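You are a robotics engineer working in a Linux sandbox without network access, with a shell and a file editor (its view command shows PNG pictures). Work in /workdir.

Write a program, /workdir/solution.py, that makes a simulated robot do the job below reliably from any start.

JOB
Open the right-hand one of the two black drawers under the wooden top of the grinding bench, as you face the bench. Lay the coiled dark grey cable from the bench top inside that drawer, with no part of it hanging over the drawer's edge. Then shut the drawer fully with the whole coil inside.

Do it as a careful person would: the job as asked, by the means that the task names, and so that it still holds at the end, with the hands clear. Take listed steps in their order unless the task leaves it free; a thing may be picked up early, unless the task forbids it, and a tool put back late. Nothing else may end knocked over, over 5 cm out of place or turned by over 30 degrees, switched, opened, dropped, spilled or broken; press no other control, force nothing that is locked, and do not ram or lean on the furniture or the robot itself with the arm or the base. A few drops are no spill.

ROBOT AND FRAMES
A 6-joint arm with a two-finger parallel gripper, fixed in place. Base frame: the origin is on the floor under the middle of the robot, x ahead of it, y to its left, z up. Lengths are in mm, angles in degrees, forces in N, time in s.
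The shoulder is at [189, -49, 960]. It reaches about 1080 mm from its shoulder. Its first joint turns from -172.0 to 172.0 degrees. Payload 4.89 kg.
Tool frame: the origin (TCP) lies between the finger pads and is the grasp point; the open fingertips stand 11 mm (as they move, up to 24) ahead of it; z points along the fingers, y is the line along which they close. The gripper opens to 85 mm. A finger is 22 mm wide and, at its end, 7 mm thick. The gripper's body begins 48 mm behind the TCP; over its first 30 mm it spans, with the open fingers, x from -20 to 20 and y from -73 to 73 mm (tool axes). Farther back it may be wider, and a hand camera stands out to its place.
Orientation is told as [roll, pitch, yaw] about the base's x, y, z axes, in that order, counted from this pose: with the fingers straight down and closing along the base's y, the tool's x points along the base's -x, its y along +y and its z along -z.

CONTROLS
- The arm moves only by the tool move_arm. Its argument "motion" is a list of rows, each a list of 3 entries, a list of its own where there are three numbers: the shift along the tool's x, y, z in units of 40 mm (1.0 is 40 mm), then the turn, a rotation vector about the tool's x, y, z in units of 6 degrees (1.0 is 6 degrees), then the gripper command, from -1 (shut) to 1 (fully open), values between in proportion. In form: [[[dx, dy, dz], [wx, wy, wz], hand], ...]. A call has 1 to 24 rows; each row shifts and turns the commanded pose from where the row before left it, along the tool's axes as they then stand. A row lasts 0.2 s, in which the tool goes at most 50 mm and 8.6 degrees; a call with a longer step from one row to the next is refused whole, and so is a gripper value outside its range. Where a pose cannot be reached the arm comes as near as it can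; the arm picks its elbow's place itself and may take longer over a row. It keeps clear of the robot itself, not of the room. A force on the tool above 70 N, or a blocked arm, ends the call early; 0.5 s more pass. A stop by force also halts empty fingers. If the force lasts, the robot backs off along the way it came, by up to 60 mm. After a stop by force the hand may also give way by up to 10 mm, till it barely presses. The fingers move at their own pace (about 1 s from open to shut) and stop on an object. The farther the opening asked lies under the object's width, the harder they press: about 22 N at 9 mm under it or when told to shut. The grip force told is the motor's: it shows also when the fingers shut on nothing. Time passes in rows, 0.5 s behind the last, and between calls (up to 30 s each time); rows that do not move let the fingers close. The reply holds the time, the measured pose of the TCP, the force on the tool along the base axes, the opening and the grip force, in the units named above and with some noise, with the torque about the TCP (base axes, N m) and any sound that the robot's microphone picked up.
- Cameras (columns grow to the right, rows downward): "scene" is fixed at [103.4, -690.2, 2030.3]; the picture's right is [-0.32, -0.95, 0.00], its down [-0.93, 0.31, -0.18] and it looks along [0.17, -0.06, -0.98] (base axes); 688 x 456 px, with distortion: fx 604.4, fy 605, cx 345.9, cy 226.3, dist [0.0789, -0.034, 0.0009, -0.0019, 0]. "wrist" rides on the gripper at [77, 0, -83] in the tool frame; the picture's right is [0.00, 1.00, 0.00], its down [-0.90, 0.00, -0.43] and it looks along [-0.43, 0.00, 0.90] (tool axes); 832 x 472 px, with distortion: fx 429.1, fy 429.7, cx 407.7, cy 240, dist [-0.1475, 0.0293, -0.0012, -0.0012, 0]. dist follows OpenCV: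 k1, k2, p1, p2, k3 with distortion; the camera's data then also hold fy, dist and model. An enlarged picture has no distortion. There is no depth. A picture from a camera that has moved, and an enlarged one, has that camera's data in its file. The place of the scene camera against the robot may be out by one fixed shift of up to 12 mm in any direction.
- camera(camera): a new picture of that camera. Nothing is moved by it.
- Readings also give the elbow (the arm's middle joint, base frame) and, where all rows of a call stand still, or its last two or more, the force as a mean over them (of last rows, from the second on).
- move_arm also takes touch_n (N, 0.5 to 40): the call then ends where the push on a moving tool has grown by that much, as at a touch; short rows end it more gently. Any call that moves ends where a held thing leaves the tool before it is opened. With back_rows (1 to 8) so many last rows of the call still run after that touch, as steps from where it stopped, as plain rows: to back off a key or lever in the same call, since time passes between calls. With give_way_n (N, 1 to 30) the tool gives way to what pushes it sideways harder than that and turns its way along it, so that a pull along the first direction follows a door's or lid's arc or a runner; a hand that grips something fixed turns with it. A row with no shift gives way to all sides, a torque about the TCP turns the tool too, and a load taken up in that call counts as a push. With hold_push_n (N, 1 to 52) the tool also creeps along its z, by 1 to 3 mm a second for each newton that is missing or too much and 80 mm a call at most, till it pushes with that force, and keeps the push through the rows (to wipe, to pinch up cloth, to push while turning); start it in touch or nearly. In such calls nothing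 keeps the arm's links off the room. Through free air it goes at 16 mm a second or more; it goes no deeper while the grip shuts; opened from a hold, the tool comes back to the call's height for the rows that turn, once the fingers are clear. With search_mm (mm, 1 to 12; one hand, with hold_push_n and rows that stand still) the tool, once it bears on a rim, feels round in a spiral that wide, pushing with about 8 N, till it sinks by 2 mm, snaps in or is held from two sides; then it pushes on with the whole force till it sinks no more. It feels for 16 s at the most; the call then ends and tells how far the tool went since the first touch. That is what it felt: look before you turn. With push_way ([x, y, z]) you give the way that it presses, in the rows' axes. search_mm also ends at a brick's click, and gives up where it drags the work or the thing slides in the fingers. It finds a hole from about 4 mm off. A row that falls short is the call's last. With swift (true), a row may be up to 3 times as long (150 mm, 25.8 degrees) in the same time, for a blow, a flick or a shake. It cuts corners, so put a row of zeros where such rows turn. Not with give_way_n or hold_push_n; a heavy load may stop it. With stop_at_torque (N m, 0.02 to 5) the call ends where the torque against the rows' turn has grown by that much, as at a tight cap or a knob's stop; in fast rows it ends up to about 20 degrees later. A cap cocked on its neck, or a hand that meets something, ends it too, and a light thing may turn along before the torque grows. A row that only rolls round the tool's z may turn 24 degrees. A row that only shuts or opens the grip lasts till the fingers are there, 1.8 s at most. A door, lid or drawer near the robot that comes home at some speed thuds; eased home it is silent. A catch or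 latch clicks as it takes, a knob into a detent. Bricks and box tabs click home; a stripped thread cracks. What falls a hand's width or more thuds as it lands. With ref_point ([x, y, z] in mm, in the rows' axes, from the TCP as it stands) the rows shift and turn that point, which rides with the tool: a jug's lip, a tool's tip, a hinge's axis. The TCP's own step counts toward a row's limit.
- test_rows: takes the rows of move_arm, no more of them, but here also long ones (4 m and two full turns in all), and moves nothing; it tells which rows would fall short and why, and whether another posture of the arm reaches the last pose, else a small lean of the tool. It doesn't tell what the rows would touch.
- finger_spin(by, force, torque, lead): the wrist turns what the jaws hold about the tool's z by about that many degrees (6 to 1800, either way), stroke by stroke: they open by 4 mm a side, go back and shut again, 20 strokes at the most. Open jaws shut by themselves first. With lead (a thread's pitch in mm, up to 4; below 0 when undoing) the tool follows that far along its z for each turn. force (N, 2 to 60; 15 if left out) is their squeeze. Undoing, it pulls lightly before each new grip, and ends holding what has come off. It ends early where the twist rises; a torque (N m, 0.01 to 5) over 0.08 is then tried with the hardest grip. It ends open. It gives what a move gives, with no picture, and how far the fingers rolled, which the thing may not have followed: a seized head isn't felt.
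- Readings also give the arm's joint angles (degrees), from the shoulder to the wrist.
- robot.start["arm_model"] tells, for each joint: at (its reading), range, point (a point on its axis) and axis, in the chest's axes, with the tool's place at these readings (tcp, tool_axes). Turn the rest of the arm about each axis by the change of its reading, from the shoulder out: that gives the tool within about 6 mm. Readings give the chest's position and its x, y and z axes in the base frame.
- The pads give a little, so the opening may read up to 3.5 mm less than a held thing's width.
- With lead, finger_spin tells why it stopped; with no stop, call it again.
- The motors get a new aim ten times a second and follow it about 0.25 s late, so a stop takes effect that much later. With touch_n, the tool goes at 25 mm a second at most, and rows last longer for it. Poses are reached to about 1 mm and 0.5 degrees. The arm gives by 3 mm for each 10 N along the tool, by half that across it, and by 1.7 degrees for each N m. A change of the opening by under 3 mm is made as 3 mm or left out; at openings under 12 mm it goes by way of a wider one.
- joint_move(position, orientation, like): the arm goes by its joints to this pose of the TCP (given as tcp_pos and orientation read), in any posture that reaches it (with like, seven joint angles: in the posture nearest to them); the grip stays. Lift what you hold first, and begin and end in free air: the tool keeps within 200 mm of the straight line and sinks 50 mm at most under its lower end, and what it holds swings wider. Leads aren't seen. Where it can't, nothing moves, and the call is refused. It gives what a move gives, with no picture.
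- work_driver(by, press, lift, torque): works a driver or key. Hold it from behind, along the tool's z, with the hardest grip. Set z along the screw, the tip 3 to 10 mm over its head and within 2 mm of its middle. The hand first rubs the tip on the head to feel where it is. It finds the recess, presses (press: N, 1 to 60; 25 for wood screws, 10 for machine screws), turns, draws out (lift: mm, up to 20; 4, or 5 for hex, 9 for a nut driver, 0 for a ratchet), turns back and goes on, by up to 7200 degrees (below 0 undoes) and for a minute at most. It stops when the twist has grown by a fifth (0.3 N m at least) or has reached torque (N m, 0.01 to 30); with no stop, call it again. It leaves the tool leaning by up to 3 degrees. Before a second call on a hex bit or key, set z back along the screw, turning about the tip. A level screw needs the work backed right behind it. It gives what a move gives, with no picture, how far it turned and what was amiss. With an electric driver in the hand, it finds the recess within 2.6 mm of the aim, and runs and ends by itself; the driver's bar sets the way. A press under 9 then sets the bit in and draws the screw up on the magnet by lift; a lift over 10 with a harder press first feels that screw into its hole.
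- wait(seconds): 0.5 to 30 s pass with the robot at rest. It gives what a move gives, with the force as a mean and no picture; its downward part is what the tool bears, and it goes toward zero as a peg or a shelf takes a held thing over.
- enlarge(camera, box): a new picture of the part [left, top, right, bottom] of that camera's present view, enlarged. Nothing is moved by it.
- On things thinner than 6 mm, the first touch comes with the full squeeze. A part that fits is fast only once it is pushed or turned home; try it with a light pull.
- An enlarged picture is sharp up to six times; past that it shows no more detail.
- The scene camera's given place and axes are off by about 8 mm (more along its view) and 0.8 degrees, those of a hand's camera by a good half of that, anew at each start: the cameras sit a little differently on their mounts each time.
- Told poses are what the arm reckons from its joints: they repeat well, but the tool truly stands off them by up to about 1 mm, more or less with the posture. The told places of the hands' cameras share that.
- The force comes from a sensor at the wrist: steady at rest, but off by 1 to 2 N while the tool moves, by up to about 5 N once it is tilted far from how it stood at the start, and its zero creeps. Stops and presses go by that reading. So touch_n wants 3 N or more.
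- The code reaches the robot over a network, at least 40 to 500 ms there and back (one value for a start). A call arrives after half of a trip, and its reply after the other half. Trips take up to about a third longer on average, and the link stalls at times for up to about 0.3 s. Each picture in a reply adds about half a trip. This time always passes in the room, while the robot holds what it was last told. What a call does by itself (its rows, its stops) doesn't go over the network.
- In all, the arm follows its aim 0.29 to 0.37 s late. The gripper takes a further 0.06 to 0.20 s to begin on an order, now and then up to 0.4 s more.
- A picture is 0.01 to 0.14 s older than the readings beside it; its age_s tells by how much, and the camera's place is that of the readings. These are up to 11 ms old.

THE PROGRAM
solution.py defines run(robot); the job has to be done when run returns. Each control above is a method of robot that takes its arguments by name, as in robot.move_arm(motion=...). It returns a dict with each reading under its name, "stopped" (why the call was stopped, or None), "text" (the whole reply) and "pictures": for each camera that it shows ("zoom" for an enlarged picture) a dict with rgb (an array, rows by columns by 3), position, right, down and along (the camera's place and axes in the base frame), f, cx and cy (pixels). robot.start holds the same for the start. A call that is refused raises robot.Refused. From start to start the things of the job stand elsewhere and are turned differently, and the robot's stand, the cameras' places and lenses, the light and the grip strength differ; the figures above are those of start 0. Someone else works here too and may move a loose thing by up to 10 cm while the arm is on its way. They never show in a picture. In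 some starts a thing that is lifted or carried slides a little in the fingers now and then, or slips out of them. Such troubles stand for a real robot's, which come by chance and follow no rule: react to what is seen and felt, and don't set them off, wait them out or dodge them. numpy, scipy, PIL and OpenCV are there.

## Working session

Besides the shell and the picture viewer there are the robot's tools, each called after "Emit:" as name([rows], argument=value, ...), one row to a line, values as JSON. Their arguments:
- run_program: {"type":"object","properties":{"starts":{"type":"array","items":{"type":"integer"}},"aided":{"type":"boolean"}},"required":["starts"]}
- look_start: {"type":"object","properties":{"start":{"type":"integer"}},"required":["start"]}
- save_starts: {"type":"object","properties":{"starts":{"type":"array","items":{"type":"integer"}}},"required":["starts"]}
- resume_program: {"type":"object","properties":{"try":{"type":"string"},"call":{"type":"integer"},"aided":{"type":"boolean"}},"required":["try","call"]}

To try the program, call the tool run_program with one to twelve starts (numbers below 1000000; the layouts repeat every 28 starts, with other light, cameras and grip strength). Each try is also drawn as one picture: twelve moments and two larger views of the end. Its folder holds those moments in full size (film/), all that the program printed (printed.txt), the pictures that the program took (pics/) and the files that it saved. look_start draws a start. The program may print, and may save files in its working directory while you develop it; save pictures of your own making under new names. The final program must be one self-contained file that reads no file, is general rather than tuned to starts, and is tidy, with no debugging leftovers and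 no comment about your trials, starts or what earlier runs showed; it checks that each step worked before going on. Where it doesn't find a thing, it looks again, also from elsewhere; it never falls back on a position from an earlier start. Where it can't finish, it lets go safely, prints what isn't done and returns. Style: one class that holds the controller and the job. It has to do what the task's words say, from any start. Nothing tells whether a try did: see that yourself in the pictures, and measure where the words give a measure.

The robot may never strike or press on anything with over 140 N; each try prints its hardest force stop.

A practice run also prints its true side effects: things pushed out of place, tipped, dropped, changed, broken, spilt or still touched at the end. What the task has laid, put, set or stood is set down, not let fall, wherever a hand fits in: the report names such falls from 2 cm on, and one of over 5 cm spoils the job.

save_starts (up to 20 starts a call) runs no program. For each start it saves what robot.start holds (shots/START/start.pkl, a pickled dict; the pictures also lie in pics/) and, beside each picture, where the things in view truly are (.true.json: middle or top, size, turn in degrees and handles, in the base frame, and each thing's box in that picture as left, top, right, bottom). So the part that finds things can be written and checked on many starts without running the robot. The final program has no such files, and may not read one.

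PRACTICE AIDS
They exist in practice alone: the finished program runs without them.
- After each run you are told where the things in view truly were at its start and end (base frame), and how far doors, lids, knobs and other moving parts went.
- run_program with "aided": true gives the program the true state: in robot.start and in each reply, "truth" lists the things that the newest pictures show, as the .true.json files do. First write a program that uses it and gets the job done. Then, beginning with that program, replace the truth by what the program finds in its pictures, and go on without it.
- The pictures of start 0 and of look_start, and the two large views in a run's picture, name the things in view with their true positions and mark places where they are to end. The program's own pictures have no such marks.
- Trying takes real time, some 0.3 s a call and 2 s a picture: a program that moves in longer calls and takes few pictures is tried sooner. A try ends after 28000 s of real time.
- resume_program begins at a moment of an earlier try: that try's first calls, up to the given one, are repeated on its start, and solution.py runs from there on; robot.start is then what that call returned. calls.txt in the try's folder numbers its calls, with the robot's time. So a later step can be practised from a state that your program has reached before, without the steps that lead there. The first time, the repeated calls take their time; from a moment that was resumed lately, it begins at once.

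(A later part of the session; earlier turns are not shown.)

```bash
cd /workdir; sed -n 1,420p main.py
```

```text
"""Open the bench's right-hand drawer, lay the coiled cable in it and shut it again.

Lengths are in mm and angles in degrees; a pose is a 4 x 4 matrix. Places are given in the
bench frame: its origin is on the floor under the middle of the top's front edge, x points to
the right as one faces the bench, y to the wall and z up.
"""
import itertools
from types import SimpleNamespace

import cv2
import numpy as np
from scipy import ndimage
from scipy.sparse.csgraph import dijkstra
from scipy.spatial.transform import Rotation

X, Y, Z = range(3)
UP = np.array([0.0, 0.0, 1.0])


class CableJob:
    """The arm's controller and the job. A step that fails raises RuntimeError."""

    # The arm and its stand. Joint vectors leave out the reading of the fixed third joint.
    UPPER_ARM, FOREARM, WRIST_SIDE, WRIST_LINK, HAND = 425.0, 392.0, 134.0, 100.0, 242.0
    JOINT_LOW = np.array([-167, -90, 10, -62, 12, -172])
    JOINT_HIGH = np.array([167, 108, 160, 270, 165, 172])
    CHECK_STEPS = np.array([1.7, 1.7, 2.2, 4.0, 5.0, 9.0])
    FINGERS_DOWN = np.diag([-1.0, 1.0, -1.0, 1.0])
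    STAND = np.array([[[-115, -225, 0], [195, 145, 800]],
                      [[-105, -200, 0], [-55, -150, 2000]]], float)
    FOOT_DROP, FOOT_RADIUS = 100.0, 120.0
    WIDE_OPEN, MARGIN = 85.0, 20.0

    # The build of the bench; boxes are given by their lowest and highest corners.
    HALF_WIDTH, DEPTH, TOP, TOP_UNDERSIDE = 750.0, 650.0, 900.0, 860.0
    FURNITURE = np.array([[[-750, 0, 860], [750, 650, 900]],
                          [[-690, 45, 0], [690, 650, 860]],
                          [[-2000, 650, 0], [2000, 900, 2500]],
                          [[1300, -2000, 0], [1500, 900, 2500]]], float)
    UNMAPPED = np.array([[[-750, 60, 900], [750, 650, 1200]]], float)
    HANDLE = np.array([329.0, 6.0, 798.0])

    # The build of a drawer, from the middle of its handle's bar: front, sides and floor.
    DRAWER = np.array([[[-328, 39, -60], [328, 62, 60]],
                       [[-328, 39, -60], [-309, 500, 55]],
                       [[309, 39, -60], [328, 500, 55]],
                       [[-328, 39, -60], [328, 500, -51]]], float)
    BOW = np.array([[[-72, -6, -7], [72, 39, 7]]], float)
    RIM = np.array([50.5, 48.0])
    DRAWER_GRIP, DRAWER_BITE, DRAWER_HOVER = (7.0, 28.0), 6.0, 48.0
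    BAR_GAP, LOOSE_GAP, RIM_GAP = 36.0, 30.0, 50.0
    STAGES = (60.0, 100.0, 135.0, 165.0)
    OPEN_TRAVELS, LEAST_TRAVEL, CATCH = (290.0, 270.0, 255.0, 240.0), 230.0, 24.0

    # The coil: a ring with a round wall.
    RING, WALL = 56.0, 11.0
    WALL_GRIP, WALL_GAP, RELEASE_GAP = (13.0, 32.0), 52.0, 42.0
    HOVER, CARRY_HEIGHT = 70.0, 1000.0

    VOXEL = 10.0

    def __init__(self, robot):
        self.robot = robot
        self.reading = robot.start
        model = robot.start["arm_model"]
        self.shoulder = np.add(robot.start["chest position"], model["point"][0])
        self.aim = self.measured_pose()     # the commanded pose, in the base frame
        self.gap = self.WIDE_OPEN           # the commanded opening
        self.bench = np.eye(4)              # the bench frame in the base frame
        self.handle = self.HANDLE.copy()    # the middle of the bar with the drawer shut
        self.travel = 0.0                   # how far the drawer stands open
        self.travel_known = True            # False from a grip on the handle to the next look
        self.shut_view = None               # the hand camera's view of the shut drawer
        self.top_views = []                 # hand camera views of the bench top
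        self.room_on_top = None             # distances to the things that stand there
        self.holding = None                 # "coil" or "drawer"
        self.coil_state = "untouched"       # then "lifted" and "laid"
        self.release_gap = self.BAR_GAP     # the opening at which the hand leaves the drawer
        self.refused_postures = []          # joint angles past which the arm would not go
        self.tried_bearings = []            # where round the coil it has been gripped before
        self.random = np.random.default_rng(0)
        pictures = robot.start["pictures"]
        self.camera_mount = np.linalg.inv(self.aim) @ self.camera_pose(pictures["wrist"])
        self.camera_error = np.eye(4)       # the hand camera's true pose from its told one
        self.first_views = [self.develop(pictures["scene"], on_hand=False),
                            self.develop(pictures["wrist"])]

    # ------------------------------------------------------------------ geometry

    @staticmethod
    def shift(x=0.0, y=0.0, z=0.0):
        offset = np.stack(np.broadcast_arrays(x, y, z), -1)
        pose = np.broadcast_to(np.eye(4), offset.shape[:-1] + (4, 4)).copy()
        pose[..., :3, 3] = offset
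        return pose

    @staticmethod
    def turn(axis, degrees):
        angle, i, j = np.radians(degrees), (axis + 1) % 3, (axis + 2) % 3
        pose = np.broadcast_to(np.eye(4), np.shape(angle) + (4, 4)).copy()
        pose[..., i, i] = pose[..., j, j] = np.cos(angle)
        pose[..., j, i], pose[..., i, j] = np.sin(angle), -np.sin(angle)
        return pose

    @staticmethod
    def place(pose, points):
        """Points (..., n, 3) of a frame, given in the frame in which it has this pose."""
        return points @ np.swapaxes(pose[..., :3, :3], -1, -2) + pose[..., None, :3, 3]

    @staticmethod
    def combinations(*values):
        """Every combination of the values, as one array for each argument."""
        return np.array(list(itertools.product(*values)), float).T

    @staticmethod
    def cheapest(cost, allowed, count):
        """The indices of at most so many of the allowed choices, the cheapest first."""
        return np.flatnonzero(allowed)[np.argsort(cost[allowed])[:count]]

    @staticmethod
    def ring(radius, count):
        angles = np.arange(count) * 2 * np.pi / count
        return radius * np.stack([np.cos(angles), np.sin(angles), 0 * angles], -1)

    @staticmethod
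    def line(start, end, count):
        """Poses on the straight way from start to end, both included."""
        parts = np.linspace(0, 1, count)[:, None]
        twist = Rotation.from_matrix(start[:3, :3].T @ end[:3, :3]).as_rotvec()
        poses = np.tile(start, (count, 1, 1))
        poses[:, :3, :3] = start[:3, :3] @ Rotation.from_rotvec(parts * twist).as_matrix()
        poses[:, :3, 3] += parts * (end[:3, 3] - start[:3, 3])
        return poses

    @staticmethod
    def steps(poses):
        """The shifts and rotation vectors from each pose to the next, in its own axes."""
        moves = np.linalg.inv(poses[:-1]) @ poses[1:]
        return moves[:, :3, 3], Rotation.from_matrix(moves[:, :3, :3]).as_rotvec(degrees=True)

    # ------------------------------------------------------------------ the arm

    def measured_pose(self):
        pose = self.shift(*self.reading["tcp_pos"])
        pose[:3, :3] = Rotation.from_euler("xyz", self.reading["orientation"],
                                           degrees=True).as_matrix()
        return pose @ self.FINGERS_DOWN

    def joints(self):
        return np.delete(np.array(self.reading["joint angles"], float), 2)

    def on_bench(self, pose):
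        return np.linalg.inv(self.bench) @ pose

    def links(self, joints):
        """Base frame poses of the upper arm, the forearm, the wrist and the tool."""
        pan, lift, elbow, pitch, side, roll = np.moveaxis(joints, -1, 0)
        upper = self.shift(*self.shoulder) @ self.turn(Z, pan) @ self.turn(Y, lift)
        fore = upper @ self.shift(z=self.UPPER_ARM) @ self.turn(Y, elbow)
        wrist = fore @ self.shift(0, self.WRIST_SIDE, self.FOREARM) @ self.turn(Y, -pitch)
        tool = (wrist @ self.shift(self.WRIST_LINK) @ self.turn(X, 90 - side)
                @ self.FINGERS_DOWN @ self.turn(Z, roll) @ self.shift(z=self.HAND))
        return upper, fore, wrist, tool

    def solve(self, poses):
        """Joint angles for tool poses, elbow up and facing them; NaN where there are none."""
        poses = self.bench @ poses
        x, y, z = np.moveaxis(poses[..., :3, 3] - self.HAND * poses[..., :3, 2] - self.shoulder,
                              -1, 0)
        with np.errstate(invalid="ignore"):
            ahead = np.sqrt(x * x + y * y - self.WRIST_SIDE ** 2)
            pan = np.degrees(np.arctan2(y, x) - np.arctan2(self.WRIST_SIDE, ahead))
            hand = self.turn(Z, -pan) @ poses @ self.FINGERS_DOWN
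            side = np.degrees(np.arccos(-hand[..., 1, 2]))
            roll = -np.degrees(np.arctan2(hand[..., 1, 0], hand[..., 1, 1]))
            slope = np.arctan2(hand[..., 0, 2], hand[..., 2, 2])
            out, up = ahead - self.WRIST_LINK * np.cos(slope), z + self.WRIST_LINK * np.sin(slope)
            elbow = np.arccos((out * out + up * up - self.UPPER_ARM ** 2 - self.FOREARM ** 2)
                              / (2 * self.UPPER_ARM * self.FOREARM))
            lift = np.arctan2(out, up) - np.arctan2(self.FOREARM * np.sin(elbow),
                                                    self.UPPER_ARM + self.FOREARM * np.cos(elbow))
            joints = np.stack([pan, *np.degrees([lift, elbow, lift + elbow - slope]), side, roll],
                              -1)
            usable = ((joints > self.JOINT_LOW) & (joints < self.JOINT_HIGH)).all(-1) & (ahead > 90)
        return np.where(usable[..., None], joints, np.nan)

    @staticmethod
    def finger_reach(gap):
        """How far the fingertips stand ahead of the TCP at this opening."""
        return np.sqrt(57.5 ** 2 - (gap / 2 - 5.5) ** 2) - 33.0

    def body(self, joints, gap):
        """The arm as groups of spheres, each as (centres in the base frame, radii)."""
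        half, tip = gap / 2, self.finger_reach(gap)
        crank = np.array([57 + gap / 14, -64 - gap / 3.7])
        knuckle = np.array([half + 25, tip - 51])
        pad = [(half + 4, tip - back, 4.5) for back in (4, 13, 23, 33)]
        finger = [(half + 11, tip - 41, 9), (*knuckle, 8), (*(knuckle + crank) / 2, 10),
                  (*crank, 10), (half / 2 + 10, -52, 12)]
        pads, fingers = ([(x, side * y, z, r) for y, z, r in part
                          for x in (-7, 7) for side in (-1, 1)] for part in (pad, finger))
        groups = {
            "upper": (0, [(0, 0, 0, 78), (0, 70, 0, 64), (0, 145, 0, 68), (0, 145, 425, 66),
                          (0, 70, 425, 60)] + [(0, 138, z, 52) for z in range(70, 400, 70)]),
            "fore": (1, [(0, 7, 0, 62), (0, -10, 392, 48)]
                     + [(0, 7, z, 45) for z in range(70, 370, 55)]),
            "wrist": (2, [(0, -65, 0, 44), (-15, 0, 0, 48), (50, 0, 0, 44)]),
            "flange": (3, [(0, 0, z, 46) for z in (-262, -225, -185)]),
            "hand": (3, fingers + [(0, 0, -148, 42), (0, 0, -105, 44), (0, -22, -76, 24),
                                   (0, 22, -76, 24), (80, 0, -93, 25), (52, 0, -110, 16),
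                                   (-34, 0, -102, 22)]),
            "pads": (3, pads)}
        links = self.links(joints)
        return {name: (self.place(links[link], np.array(spheres)[:, :3]), np.array(spheres)[:, 3])
                for name, (link, spheres) in groups.items()}

    # ------------------------------------------------------------------ clearance

    @staticmethod
    def box_distance(points, boxes):
        """The signed distance from each point to the nearest box."""
        nearest = np.inf
        for low, high in boxes:
            x, y, z = np.moveaxis(np.maximum(low - points, points - high), -1, 0)
            outside = np.sqrt(sum(np.maximum(side, 0) ** 2 for side in (x, y, z)))
            nearest = np.minimum(nearest, outside + np.minimum(np.maximum(np.maximum(x, y), z), 0))
        return nearest

    def thing_distance(self, points):
        """The distance from each point to the things on the bench top."""
        if self.room_on_top is None:
            return self.box_distance(points, self.UNMAPPED)
        cells = (points - [-self.HALF_WIDTH, 0, self.TOP]) / self.VOXEL - 0.5
        inside = np.clip(cells, 0, np.array(self.room_on_top.shape) - 1)
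        room = ndimage.map_coordinates(self.room_on_top, np.moveaxis(inside, -1, 0), order=1)
        return np.hypot(room, np.linalg.norm(cells - inside, axis=-1) * self.VOXEL)

    def room_distance(self, points, travel, touching=False):
        """The distance from each point to the bench, the drawer and the things on the top.

        With touching, what is meant to be touched (top, drawer floor, handle) is left out."""
        in_drawer = points - self.handle + np.multiply.outer(travel, [0, 1, 0])[..., None, :]
        lifted = np.maximum(points, [-np.inf, -np.inf, self.TOP + 50])
        over_top = (points[..., Y:Z] > 0) & (points[..., Z:] > self.TOP - 20)
        furniture = np.where(over_top, lifted, points) if touching else points
        drawer = self.DRAWER[:3] if touching else np.vstack([self.DRAWER, self.BOW])
        return np.minimum.reduce([self.box_distance(furniture, self.FURNITURE),
                                  self.box_distance(in_drawer, drawer),
                                  self.thing_distance(points)])

    def clearance(self, joints, gap, travel=None, touching=False):
        """How far the arm stays from the room, itself and its limits; -inf where out of reach."""
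        reached = np.isfinite(joints).all(-1)
        travel = np.broadcast_to(self.travel if travel is None else travel, reached.shape)
        result = np.full(reached.shape, -np.inf)
        joints = joints[reached]
        body, to_bench = self.body(joints, gap), np.linalg.inv(self.bench)
        distances = [4 + 4 * np.minimum(joints - self.JOINT_LOW, self.JOINT_HIGH - joints)]
        for name, (centres, radii) in body.items():
            spare = {"pads": 0, "hand": 5}.get(name, 12)
            distances.append(self.room_distance(self.place(to_bench, centres), travel[reached],
                                                touching and name == "pads") - radii - spare)
            stand = self.STAND[1:] if name == "upper" else self.STAND
            distances.append(self.box_distance(centres, stand) - radii - 4)
            if name != "upper":
                from_foot = np.linalg.norm(centres - self.shoulder + self.FOOT_DROP * UP, axis=-1)
                distances.append(from_foot - radii - self.FOOT_RADIUS)
        for first, second, spare in (("wrist", "upper", 5), ("flange", "upper", 10),
                                     ("hand", "upper", 20), ("hand", "fore", 30)):
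            (ours, our_radii), (theirs, their_radii) = body[first], body[second]
            apart = np.linalg.norm(ours[:, :, None] - theirs[:, None], axis=-1)
            distances.append((apart - their_radii).min(-1) - our_radii - spare)
        distances += [np.maximum(2 * np.linalg.norm(joints - posture, axis=-1, keepdims=True) - 16, 0)
                      for posture in self.refused_postures]
        result[reached] = np.concatenate(distances, -1).min(-1)
        return result

    def path_clearance(self, poses, gap, travel=None, touching=False):
        """The least clearance along paths of tool poses (..., n, 4, 4)."""
        joints = self.solve(poses)
        unbroken = (np.abs(np.diff(joints, axis=-2)) < 40).all((-1, -2))
        joints = np.where(unbroken[..., None, None], joints, np.nan)
        return self.clearance(joints, gap, travel, touching).min(-1)

    # ------------------------------------------------------------------ motion

    def follow(self, poses, **options):
        """Take the tool through these base frame poses, one to a row. False if it stopped."""
        for first in range(0, len(poses), 24):
            part = np.concatenate([self.aim[None], poses[first:first + 24]])
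            hand = float(2 * self.gap / self.WIDE_OPEN - 1)
            rows = [[(shift / 40).tolist(), (twist / 6).tolist(), hand]
                    for shift, twist in zip(*self.steps(part))]
            self.reading = self.robot.move_arm(motion=rows, **options)
            self.aim = part[-1]
            fell_short = "out of reach" in self.reading["text"]
            if fell_short:
                self.refused_postures.append(self.joints())
            if fell_short or self.reading["stopped"]:
                way = np.concatenate([self.line(a, b, 30) for a, b in zip(part, part[1:])])
                off = np.linalg.norm((way - self.measured_pose())[:, :3] * [80, 80, 80, 1],
                                     axis=(1, 2))
                self.aim = way[off.argmin()] if off.min() < 6 else self.measured_pose()
                return False
        return True

    def move(self, pose, step=30.0, **options):
        """Move straight to a pose, step mm to a row. False if the move stopped early."""
        end = self.bench @ pose
        shift, twist = map(np.linalg.norm, self.steps(np.array([self.aim, end])))
        count = int(max(shift / step, twist / 7)) + 2
        return self.follow(self.line(self.aim, end, count)[1:], **options)

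    def move_by(self, offset, **options):
        return self.move(self.shift(*offset) @ self.on_bench(self.aim), **options)

    def set_gap(self, gap):
        """Work the fingers with the arm at rest; gives the opening that they end at."""
        self.gap = gap
        self.follow(self.aim[None])
        return self.reading["opening"]

    def ways_clear(self, starts, stops, ends):
        """Which joint space lines keep their distance; less will do near the route's ends."""
        counts = np.linalg.norm((stops - starts) / self.CHECK_STEPS, axis=-1).astype(int) + 2
        joints = np.concatenate([np.linspace(*line) for line in zip(starts, stops, counts)])
        from_ends, clear = np.linalg.norm(joints[:, None] - ends, axis=-1), True
        opening = self.reading["opening"]
        for gap in [self.gap] if abs(self.gap - opening) < 3 else [self.gap, opening]:
            needed = (self.clearance(ends, gap) - 1.5 + 0.4 * from_ends).min(-1)
            clear = clear & (self.clearance(joints, gap) >= np.minimum(needed, self.MARGIN))
        return np.logical_and.reduceat(clear, np.cumsum(counts) - counts)

    def route(self, goal):
        """Joint waypoints that lead clear of everything to the goal, or None."""
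        ends = np.array([self.joints(), goal])
        if self.ways_clear(ends[:1], ends[1:], ends)[0]:
            return ends[1:]
        for count in (150, 500):
            parts = np.clip(self.random.uniform(-0.3, 1.3, (count, 1)), 0, 1)
            scatter = (self.random.normal(size=(count, 6)) * [15, 18, 22, 22, 14, 14]
                       * self.random.uniform(0.15, 1.8, (count, 1)))
            nodes = ends[0] + (goal - ends[0]) * parts + scatter
            nodes = np.vstack([ends, nodes[self.ways_clear(nodes, nodes, ends)]])
            lengths = np.linalg.norm(nodes[:, None] - nodes, axis=-1) + 10
            starts, stops = np.divmod(np.arange(2 * len(nodes)), len(nodes))
            for trial in range(200):
                blocked = ~self.ways_clear(nodes[starts], nodes[stops], ends)
                if trial and not blocked.any():
                    return nodes[stops]
                lengths[starts[blocked], stops[blocked]] = np.inf
                lengths[stops[blocked], starts[blocked]] = np.inf
                onward, way = dijkstra(lengths, indices=1, return_predecessors=True)[1], [0]
                while way[-1] != 1 and way[-1] >= 0:
                    way.append(onward[way[-1]])
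                if way[-1] < 0:
                    break
                starts, stops = np.array(way[:-1]), np.array(way[1:])
        return None

    def go_to(self, pose):
        """Travel through free air to a pose. False if no clear way leads there."""
        if np.abs((self.aim - self.measured_pose())[:3] * [150, 150, 150, 1]).max() > 3:
            self.aim = self.measured_pose()
        goal = self.solve(pose)
        waypoints = self.route(goal) if np.isfinite(goal).all() else None
        if waypoints is None:
            return False
        for start, end in zip([self.joints(), *waypoints], waypoints):
            fine = self.links(np.linspace(start, end, 101))[-1]
            shift, twist = (np.linalg.norm(s, axis=1).max() * 100 for s in self.steps(fine))
            count = int(max(shift / 40, twist / 7.2, np.abs(end - start).max() / 8)) + 2
            if not self.follow(self.links(np.linspace(start, end, count))[-1][1:]):
                raise RuntimeError("the arm was held up on its way")
        return True

    def stand_up(self, toward):
        """Raise the arm by its joints into the working posture, facing a base frame point."""
        facing = np.degrees(np.arctan2(*(toward - self.shoulder)[1::-1])) - 17
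        for pan, lift in itertools.product((facing, self.joints()[0], 0), (-10, 5, -25)):
            pan = np.clip(pan, -100, 120)
            joints = np.array([pan, lift, 70 - lift, 70, 90, 0])
            pose = self.links(joints)[-1]
            angles = Rotation.from_matrix((pose @ self.FINGERS_DOWN)[:3, :3])
            try:
                self.reading = self.robot.joint_move(
                    position=pose[:3, 3].tolist(), like=np.insert(joints, 2, 0).tolist(),
                    orientation=angles.as_euler("xyz", degrees=True).tolist())
            except self.robot.Refused:
                continue
            self.aim = self.measured_pose()
            if np.abs(self.joints() - joints).max() < 5:
                return
        raise RuntimeError("the arm found no way into its working posture")

    # ------------------------------------------------------------------ pictures

    def camera_pose(self, picture):
        left, _, right = np.linalg.svd(
            np.column_stack([picture["right"], picture["down"], picture["along"]]))
        pose = self.shift(*picture["position"])
        pose[:3, :3] = left @ right
        return pose

    def project(self, view, points):
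        """Pixel places of base frame points; far outside the picture for those not in view."""
        local = ((points - view.pose[:3, 3]) @ view.pose[:3, :3]).astype(np.float32)
        depth = np.maximum(local[..., Z], 1e-3)
        x, y = (np.clip(local[..., axis] / depth, -2, 2) for axis in (X, Y))
        r2 = x * x + y * y
        k1, k2, p1, p2, k3 = view.dist
        gain = 1 + r2 * (k1 + r2 * (k2 + r2 * k3))
        u = view.cx + view.f * (x * gain + 2 * p1 * x * y + p2 * (r2 + 2 * x * x))
        v = view.cy + view.fy * (y * gain + 2 * p2 * x * y + p1 * (r2 + 2 * y * y))
        return np.where((depth > 20) & (r2 < 2.2), u, np.float32(-9999)), v

    def sample(self, view, image, points, frame=None):
        """A view's image at points (..., n, 3) of the bench frame; NaN where not seen."""
        points = self.place(self.bench if frame is None else frame, points)
        u, v = (a.reshape(-1, points.shape[-2]) for a in self.project(view, points))
```

```bash
cd /workdir; sed -n 420,780p main.py
```

```text
        u, v = (a.reshape(-1, points.shape[-2]) for a in self.project(view, points))
        return cv2.remap(image, u, v, cv2.INTER_LINEAR,
                         borderValue=np.nan).reshape(points.shape[:-1])

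    def develop(self, picture, on_hand=True):
        """Work a picture up into a view, with the robot itself blanked out to NaN."""
        error, margin = (self.camera_error, 4) if on_hand else (np.eye(4), 35)
        view = SimpleNamespace(
            pose=self.camera_pose(picture) @ error, tool=self.aim,
            f=float(picture["f"]), fy=float(picture.get("fy", picture["f"])),
            cx=float(picture["cx"]), cy=float(picture["cy"]),
            dist=[float(k) for k in picture.get("dist", [0] * 5)])
        rgb = cv2.GaussianBlur(np.asarray(picture["rgb"], np.float32), (0, 0), 1.0)
        robot = np.zeros(rgb.shape[:2], np.uint8)
        for centres, radii in self.body(self.joints(), self.reading["opening"]).values():
            depths = (centres - view.pose[:3, 3]) @ view.pose[:3, 2]
            for u, v, depth, radius in zip(*self.project(view, centres), depths, radii):
                if u > -9000 and depth > 2 * radius + 20:
                    cv2.circle(robot, (int(u), int(v)), int(view.f * (radius + margin) / depth),
                               1, -1)
        blank = np.where(robot, np.nan, 0).astype(np.float32)

        red, green, blue = np.moveaxis(np.log(rgb + 6), -1, 0)
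        warmth = red - blue
        hue = red - green - 0.42 * warmth
        brown = (np.abs(hue) < 0.16) & (warmth > 0.15) & (warmth < 1.1) & (robot == 0)
        glow = np.where(brown, rgb @ [1, 0.3, -1], 0)
        wood = glow >= np.percentile(glow, 90)
        warmth_off, hue_off, light_off = (a - np.median(a[wood]) for a in (warmth, hue, green))
        foreign = ((np.where(warmth_off < 0, warmth_off / 0.2, warmth_off / 0.45) ** 2
                    + (hue_off / 0.09) ** 2 + (np.minimum(light_off, 0) / 1.3) ** 2 > 1)
                   & (rgb[..., 0] < 240))
        view.whole = np.log(rgb.max(-1) + 6)
        view.light = view.whole + blank
        view.tone = green + 1.5 * np.clip(warmth, 0, 0.7) + blank
        view.foreign = cv2.medianBlur(foreign.astype(np.uint8), 5) + blank
        view.green = green - (red + blue) / 2 + blank
        return view

    def look(self):
        return self.develop(self.robot.camera(camera="wrist")["pictures"]["wrist"])

    @staticmethod
    def edge(start, end, count, bright):
        """Points along an edge, each followed by the way to the edge's brighter side."""
        return np.hstack([np.linspace(start, end, count), np.tile(bright, (count, 1))])

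    def sight_camera(self, views):
        """Correct the hand camera's place by the open fingertips, which are dark in all views."""
        half, tip = self.WIDE_OPEN / 2 + 0.5, self.finger_reach(self.WIDE_OPEN)
        finger = np.vstack([
            self.edge((10, half + 1.5, tip - 1), (10, half + 6, tip - 1), 6, (0.5, 0, 1)),
            self.edge((7, half, tip), (-7, half, tip), 8, (0, -1, 0)),
            self.edge((-10, half, tip - 5), (-10, half, tip - 28), 8, (0, -1, 0)),
            self.edge((10, half + 7, tip - 2), (10, half + 7, tip - 6), 3, (0, 1, 0))])
        points, bright = np.hsplit(np.vstack([finger, finger * [1, -1, 1, 1, -1, 1]]), 2)
        image = np.max([view.whole for view in views], 0)
        tool, error = views[0].pose @ np.linalg.inv(self.camera_mount), np.zeros(3)
        for width, count in ((2.5, 9), (1.2, 3), (0.5, 3)):
            errors = error + width * self.combinations(*[range(-count, count + 1)] * 3).T
            outer, inner = (self.sample(views[0], image, points + off - errors[:, None], tool)
                            for off in (width * bright, -width * bright))
            match = np.nansum(np.tanh((outer - inner) / 0.7), -1) / len(points)
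            error = errors[match.argmax()]
        if match.max() > 0.4:
            correction = self.shift(*(error @ self.camera_mount[:3, :3]))
            self.camera_mount = self.camera_mount @ correction
            self.camera_error = self.camera_error @ correction
            for view in views:
                view.pose = view.pose @ correction

    def look_at(self, target, distance, tilt, lean=0.0, slack=24.0):
        """The hand camera's view of a target: tilted from straight down, leaning sideways."""
        nearer, tilts, leans, roll = self.combinations(
            (0, 0.15, 0.3, -0.2), np.linspace(-slack, slack, 7), np.arange(-40, 41, 10),
            (0, -25, 25, -55, 55))
        poses = (self.shift(*target) @ self.turn(X, tilt + tilts) @ self.turn(Y, lean + leans)
                 @ self.FINGERS_DOWN @ self.turn(Z, roll) @ self.shift(z=distance * (nearer - 1))
                 @ np.linalg.inv(self.camera_mount))
        room = self.clearance(self.solve(poses), self.WIDE_OPEN)
        off = np.linalg.norm([nearer / 0.15, 2 * tilts / slack, leans / 10, roll / 20], axis=0)
        return self.look_from(poses[self.cheapest(off - np.minimum(room, 40) / 15, room > 22, 5)])

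    def look_from(self, poses):
        """The hand camera's view from the first of these tool poses that can be got to."""
        if self.gap < self.WIDE_OPEN and self.clearance(self.joints()[None], self.WIDE_OPEN) > 10:
            self.set_gap(self.WIDE_OPEN)
        for pose in poses:
            if self.go_to(pose):
                if self.gap < self.WIDE_OPEN:
                    self.set_gap(self.WIDE_OPEN)
                return self.look()
        raise RuntimeError("the hand camera cannot be brought to a place to look from")

    # ------------------------------------------------------------------ finding the bench

    def outline(self):
        """Points on the bench's edges, each with the way to its brighter side; top first."""
        edge = self.edge
        edges = [edge((-740, 0, 860), (740, 0, 860), 50, (0, 0.8, 0.6))]
        edges += [edge((750 * s, 20, 900), (750 * s, 380, 900), 12, (-s, 0, 0)) for s in (-1, 1)]
        edges += [edge((-630, 55, 235), (630, 55, 235), 30, (0, 1.5, 0)),
                  edge((-630, 45, 730), (630, 45, 730), 16, (0, -0.8, -0.6))]
        edges += [edge((670 * leg + 20 * s, 65, 300), (670 * leg + 20 * s, 65, 700), 4, (s, 0, 0))
                  for leg in (-1, 1) for s in (-1, 1)]
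        return np.hsplit(np.vstack(edges), 2)

    def bench_frames(self, guesses):
        """Bench frames for rows of (heading, offset along the edge, distance of the edge)."""
        return self.turn(Z, guesses[..., 0]) @ self.shift(guesses[..., 1], guesses[..., 2])

    def bench_match(self, views, guesses, width):
        """How well each guess lays the bench's outline on the edges that the views show."""
        frames, (points, bright) = self.bench_frames(guesses), self.outline()
        if width < 6:
            points, bright = points[points[:, Z] > 850], bright[points[:, Z] > 850]
        surface = self.combinations(np.linspace(-680, 680, 9), (50, 200, 500), (self.TOP,)).T
        match = 0
        for view in views:
            contrast = (self.sample(view, view.tone, points + width * bright, frames)
                        - self.sample(view, view.tone, points - width * bright, frames))
            eye = (np.linalg.inv(frames) @ view.pose)[:, None, :3, 3]
            rise = (self.TOP_UNDERSIDE - points[:, Z]) / (eye[..., Z] - points[:, Z])
            hidden = (points[:, Z] < 850) & (points[:, Y] + (eye[..., Y] - points[:, Y]) * rise
                                             > -width)
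            soft = 0.5 if width > 6 else 2.5
            match = match + np.nansum(np.tanh(contrast / soft) * ~hidden, -1)
            if width > 6:
                match -= np.nansum(self.sample(view, view.foreign, surface, frames), -1)
        return match

    def refine_bench(self, views, guesses, widths):
        """Climb from each guess to a better one, take the best for the bench and give it."""
        moves = self.combinations((-0.06, -0.03, 0, 0.03, 0.06), (-3, -1, 0, 1, 3),
                                  (-0.8, -0.4, 0, 0.4, 0.8)).T
        for width in widths:
            near = guesses[:, None] + moves * width
            match = self.bench_match(views, near.reshape(-1, 3), width).reshape(len(near), -1)
            guesses = near[np.arange(len(near)), match.argmax(1)]
        best = guesses[match.max(1).argmax()]
        self.bench = self.bench_frames(best)
        return best

    def search_bench(self, views):
        """Find the bench anywhere round the robot; gives the best guess."""
        spots = self.combinations(np.arange(-900, 901, 90), np.arange(200, 1050, 35)).T
        starts = []
        for heading in np.arange(0, 360, 4):
            guesses = np.column_stack([np.full(len(spots), heading), spots])
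            match = self.bench_match(views, guesses, 32)
            starts += [(match[best], *guesses[best]) for best in np.argsort(-match)[:5]]
        guesses = np.array(sorted(starts, reverse=True))[:30, 1:]
        return self.refine_bench(views, guesses, (30, 20, 14, 10))

    def find_handle(self, view):
        """The middle of the right-hand handle's bright bar on its black drawer, or None."""
        xs = self.handle[X] + np.arange(-220, 221, 2.0)
        ys = self.handle[Y] + np.arange(-70, 40, 0.5)
        places = np.stack(np.broadcast_arrays(xs, ys[:, None], self.handle[Z]), -1)
        across = np.cross(places - self.on_bench(view.pose)[:3, 3], [1, 0, 0])
        across /= np.linalg.norm(across, axis=-1, keepdims=True)
        *bar, over, under = (self.sample(view, view.light, places + across * off)
                             for off in (-4, -2, 0, 2, 4, 12, -12))
        match = np.nan_to_num(np.clip(np.mean(bar, 0) - np.maximum(over, under), 0, 1))
        off = np.abs(np.arange(-130, 131, 2))
        bars = ndimage.correlate1d(match, (off < 45) / 45 - (off > 90) / 40, mode="constant")
        y, x = np.unravel_index(bars.argmax(), bars.shape)
        if bars[y, x] < 0.15 or abs(xs[x] - self.handle[X]) > 90:
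            return None
        shows = np.minimum(match[y], 0.3) ** 2 * (np.abs(xs - xs[x]) < 85)
        return np.array([np.average(xs, weights=shows), ys[y], self.handle[Z]])

    def drawer_travel(self, view):
        """How far a view from above shows the drawer drawn out, or None.

        The rim of its front is darker than the floor before it and lighter than its inside."""
        travels = np.arange(60, 420, 2.0)
        xs = self.handle[X] + np.r_[-300:-90:12, 100:310:12]
        eye, (low, high) = self.on_bench(view.pose)[:3, 3], self.DRAWER[0]
        match = 0
        for face in (low[Y], high[Y]):
            ys = self.handle[Y] + face - travels
            zs = self.handle[Z] + np.where((eye[Y] < ys) & (face == low[Y]), low[Z], high[Z])
            edge = np.stack(np.broadcast_arrays(xs, ys[:, None], zs[:, None]), -1)
            contrast = (self.sample(view, view.light, edge - [0, 6, 0])
                        - self.sample(view, view.light, edge + [0, 6, 0]))
            match = match + np.nansum(np.tanh(2 * contrast), 1)
        return travels[match.argmax()] if match.max() > 20 else None

    # ------------------------------------------------------------------ finding the coil

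    def ring_search(self, view, image, low, high, height, contrast):
        """The best ring centre in a level rectangle, and how much of a ring shows there."""
        step, rim = 3.0, 30
        xs, ys = (np.arange(a - rim * step, b + rim * step, step) for a, b in zip(low, high))
        plan = self.sample(view, image, np.stack(np.broadcast_arrays(xs, ys[:, None], height), -1))
        plan = cv2.GaussianBlur(plan, (3, 3), 1.0)

        def moved(offset):
            x, y = np.rint(offset[:2] / step).astype(int) + rim
            return plan[y:y + len(ys) - 2 * rim, x:x + len(xs) - 2 * rim]

        match = np.mean([np.nan_to_num(contrast(*(moved(way * r) for r in (28, self.RING, 84))))
                         for way in self.ring(1.0, 32)], 0)
        match = cv2.blur(match, (3, 3))
        y, x = np.unravel_index(match.argmax(), match.shape)
        return np.array([xs[x + rim], ys[y + rim], height]), match[y, x]

    def coil_on_top(self, view, least=0.58):
        """The centre of the dark ring on the wood; None if less than the least of it shows."""
        centre, match = self.ring_search(
            view, view.light, (-self.HALF_WIDTH, -20), (self.HALF_WIDTH, self.DEPTH),
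            self.TOP + self.WALL,
            lambda inner, wall, outer: np.clip((np.fmin(inner, outer) - wall) / 0.6, -1, 1))
        if match < least:
            return None
        ways, radii = self.ring(1.0, 72), np.arange(25.0, 90.0)
        for _ in range(3):
            light = self.sample(view, view.light, centre + ways[:, None] * radii[:, None])
            rise = np.nan_to_num(light[:, 4:] - light[:, :-4])
            inner, outer = rise[:, :30].argmin(1), 30 + rise[:, 30:].argmax(1)
            sharp = (rise[:, :30].min(1) < -0.2) & (rise[:, 30:].max(1) > 0.2)
            middle = (radii[inner + 2] + radii[outer + 2]) / 2 - self.RING
            weight = sharp / (1 + (middle / 6) ** 2)
            if sharp.sum() > 20:
                centre[:2] += np.linalg.lstsq(ways[:, :2] * weight[:, None], middle * weight,
                                              rcond=None)[0]
        return centre

    def coil_in_drawer(self, view):
        """The centre of the grey ring lying on the drawer's black floor, or None."""
        inside = self.handle[:2] - [0, self.travel]
        low = inside + [self.DRAWER[1, 1, X] + 60, self.DRAWER[0, 1, Y] + 55]
        high = np.array([inside[X] + self.DRAWER[2, 0, X] - 60, 110])
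        centre, match = self.ring_search(
            view, view.light + 4 * view.green, low, high, self.drawer_floor() + self.WALL,
            lambda inner, wall, outer: np.clip((wall - np.fmax(inner, outer)) / 0.2, -0.5, 1))
        return centre if match > 0.3 else None

    def drawer_floor(self):
        return self.handle[Z] + self.DRAWER[3, 1, Z]

    def map_things(self, coil):
        """Carve the space over the top: what any view shows in front of bare wood is free."""
        xs, ys, zs = (np.arange(low, high, self.VOXEL) + self.VOXEL / 2 for low, high in (
            (-self.HALF_WIDTH, self.HALF_WIDTH), (0, self.DEPTH), (self.TOP, self.TOP + 300)))
        cells = np.stack(np.meshgrid(xs, ys, zs, indexing="ij"), -1)
        seen = np.array([self.sample(view, view.foreign, cells) for view in self.top_views])
        taken = (seen > 0.1).any(0) & ~(seen < 0.1).any(0)
        taken[..., 0] |= seen[-1, ..., 0] > 0.9
        taken[np.linalg.norm(cells - coil, axis=-1) < self.RING + 36] = False
        footing = ndimage.binary_opening(taken[..., 0], np.ones((2, 2)))
        footing[0, -1] = True
        overhang = ndimage.distance_transform_edt(~footing)[..., None] * self.VOXEL
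        taken &= overhang < np.minimum(10 + 0.6 * (zs - self.TOP), 110)
        parts, _ = ndimage.label(ndimage.binary_dilation(taken), np.ones((3, 3, 3)))
        taken &= np.isin(parts, parts[..., 0][footing])
        taken[..., 0] = footing
        self.room_on_top = (ndimage.distance_transform_edt(~taken) - 0.7) * self.VOXEL

    # ------------------------------------------------------------------ step 1: the survey

    def survey(self):
        """Find the bench and the handle of its right-hand drawer."""
        views = list(self.first_views)
        self.search_bench(views)
        if not np.abs(self.solve(self.on_bench(self.aim)) - self.joints()).max() < 5:
            self.stand_up(self.place(self.bench, self.HANDLE[None])[0])
        for lean in (0, -15, 15, 0):
            wide = self.look_at([250, 90, 880], 600, 30, lean - 5)
            guess = self.search_bench([*views, wide])
            level = self.look_at([230, 250, 1170], 560, 84, slack=12)
            close = self.look_at(self.HANDLE + [0, 0, 30], 300, 58, lean, slack=7)
            self.sight_camera([wide, level, close])
            self.refine_bench([wide, close], guess[None], (20, 12, 8, 4, 3, 2))
            handle = self.find_handle(close)
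            if handle is not None:
                self.bench = self.bench @ self.shift(*(handle - self.handle))
                self.top_views, self.shut_view = [wide, level], close
                self.feel_front()
                return
            views += [wide, close]
        raise RuntimeError("the right-hand drawer's handle was not found")

    def feel_front(self):
        """Reach past the bar till the fingertips touch the drawer's front, for its true depth."""
        grip = self.drawer_legs(self.stages(self.OPEN_TRAVELS))[0][0]
        self.face_drawer(grip)
        missed = self.move(self.drawer_pose(grip, 0, -40 / np.cos(np.radians(grip[1]))),
                           step=4, touch_n=5)
        pads, radii = self.body(self.joints(), self.reading["opening"])["pads"]
        tips = (self.place(np.linalg.inv(self.bench), pads)[:, Y] + radii).max()
        error = tips - self.handle[Y] - self.DRAWER[0, 0, Y]
        if missed or error < -25:
            raise RuntimeError("the drawer's front is not where it was seen")
        self.bench = self.bench @ self.shift(y=error)
        self.move(self.drawer_pose(grip, 0, self.DRAWER_HOVER), step=15)
        self.holding = None

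    # ------------------------------------------------------------------ steps 2 and 4: the drawer

    def drawer_pose(self, grip, travel, back=0.0):
        """The tool's pose for a grip on the drawer, drawn back along itself.

        A grip is (tilt, lean, side, x): on the handle if x is 0, else there on the front's rim."""
        tilt, lean, side, x = grip
        y, z = np.multiply.outer(self.RIM, x != 0)
        return (self.shift(*self.handle) @ self.shift(x, y - travel, z)
                @ self.turn(X, tilt) @ self.turn(Y, lean) @ self.turn(Z, 90 - 90 * side)
                @ self.FINGERS_DOWN @ self.shift(z=-self.DRAWER_BITE - back))

    def drawer_room(self, grips, travels):
        """For each grip, the clearances on coming to the first travel, on each stretch to the
        next and on leaving the last."""
        gap = self.RIM_GAP if grips[3].any() else self.BAR_GAP
        stretches = np.stack([travels[:-1], travels[1:]], 1)
        sliding = self.path_clearance(self.drawer_pose(grips[..., None, None], stretches),
                                      gap - 14, stretches, touching=True)
        coming, leaving = (self.path_clearance(
            self.drawer_pose(grips[..., None], travel, np.linspace(0, self.DRAWER_HOVER, 4)),
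            gap, travel, touching=True) for travel in travels[[0, -1]])
        return np.column_stack([coming, sliding, leaving])

    def plan_by_handle(self, goal):
        """Two legs (grip, travel) that between them move the drawer to the goal, or None.

        Under the top only a nearly level hand fits; near the robot only a steep one does."""
        grips = self.combinations((78, 70, 62, 52, 44, 37, 31), np.arange(-30, 31, 10), (-1, 1), [0])
        travels = np.linspace(self.travel, goal, 15)
        room = self.drawer_room(grips, travels)
        before = np.minimum.accumulate(room, 1)[:, 1:-2]
        after = np.minimum.accumulate(room[:, ::-1], 1)[:, -3:0:-1]
        before, after = (np.where(part > 3, np.abs(grips[1, :, None]) / 10 - np.minimum(part, 11),
                                  np.inf) for part in (before, after))
        rolls = self.solve(self.drawer_pose(grips, self.travel))[:, 5:]
        change = np.linalg.norm(grips[:2, :, None] - grips[:2, None], axis=0)
        change = np.where(np.equal.outer(grips[2], grips[2]), change / 25 + (change > 0), np.inf)
        cost = ((before + np.nan_to_num(np.abs(rolls)) / 200)[:, None] + after + change[..., None]
                + np.abs(travels[1:-1] - 110) / 100 + 5 * (travels[1:-1] < self.CATCH))
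        first, second, step = np.unravel_index(np.argsort(cost, axis=None)[:300], cost.shape)
        swings = np.linspace(grips[:, first], grips[:, second], 8, axis=-1)
        middle = travels[step + 1, None]
        room = self.path_clearance(self.drawer_pose(swings, middle), self.LOOSE_GAP, middle, True)
        cost = np.where(room > 3, cost[first, second, step] - np.minimum(room, 8), np.inf)
        best = cost.argmin()
        if np.isinf(cost[best]):
            return None
        return [(grips[:, first[best]], middle[best, 0]), (grips[:, second[best]], goal)]

    def plan_by_rim(self, goal):
        """One leg that moves the drawer to the goal by the rim of its front, or None."""
        grips = self.combinations([0], (0, -15, 15), (-1, 1), (-250, -180, -110, 110, 180, 250))
        room = self.drawer_room(grips, np.linspace(self.travel, goal, 8)).min(1)
        best = (np.minimum(room, 6) - np.abs(grips[1]) / 30 - np.abs(grips[3]) / 500).argmax()
        return [(grips[:, best], goal)] if room[best] > 3 else None

    def drawer_legs(self, goals):
        """The plan for the first of these travels that the arm can manage."""
        for goal in goals:
            legs = self.plan_by_handle(goal) or self.plan_by_rim(goal)
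            if legs:
```

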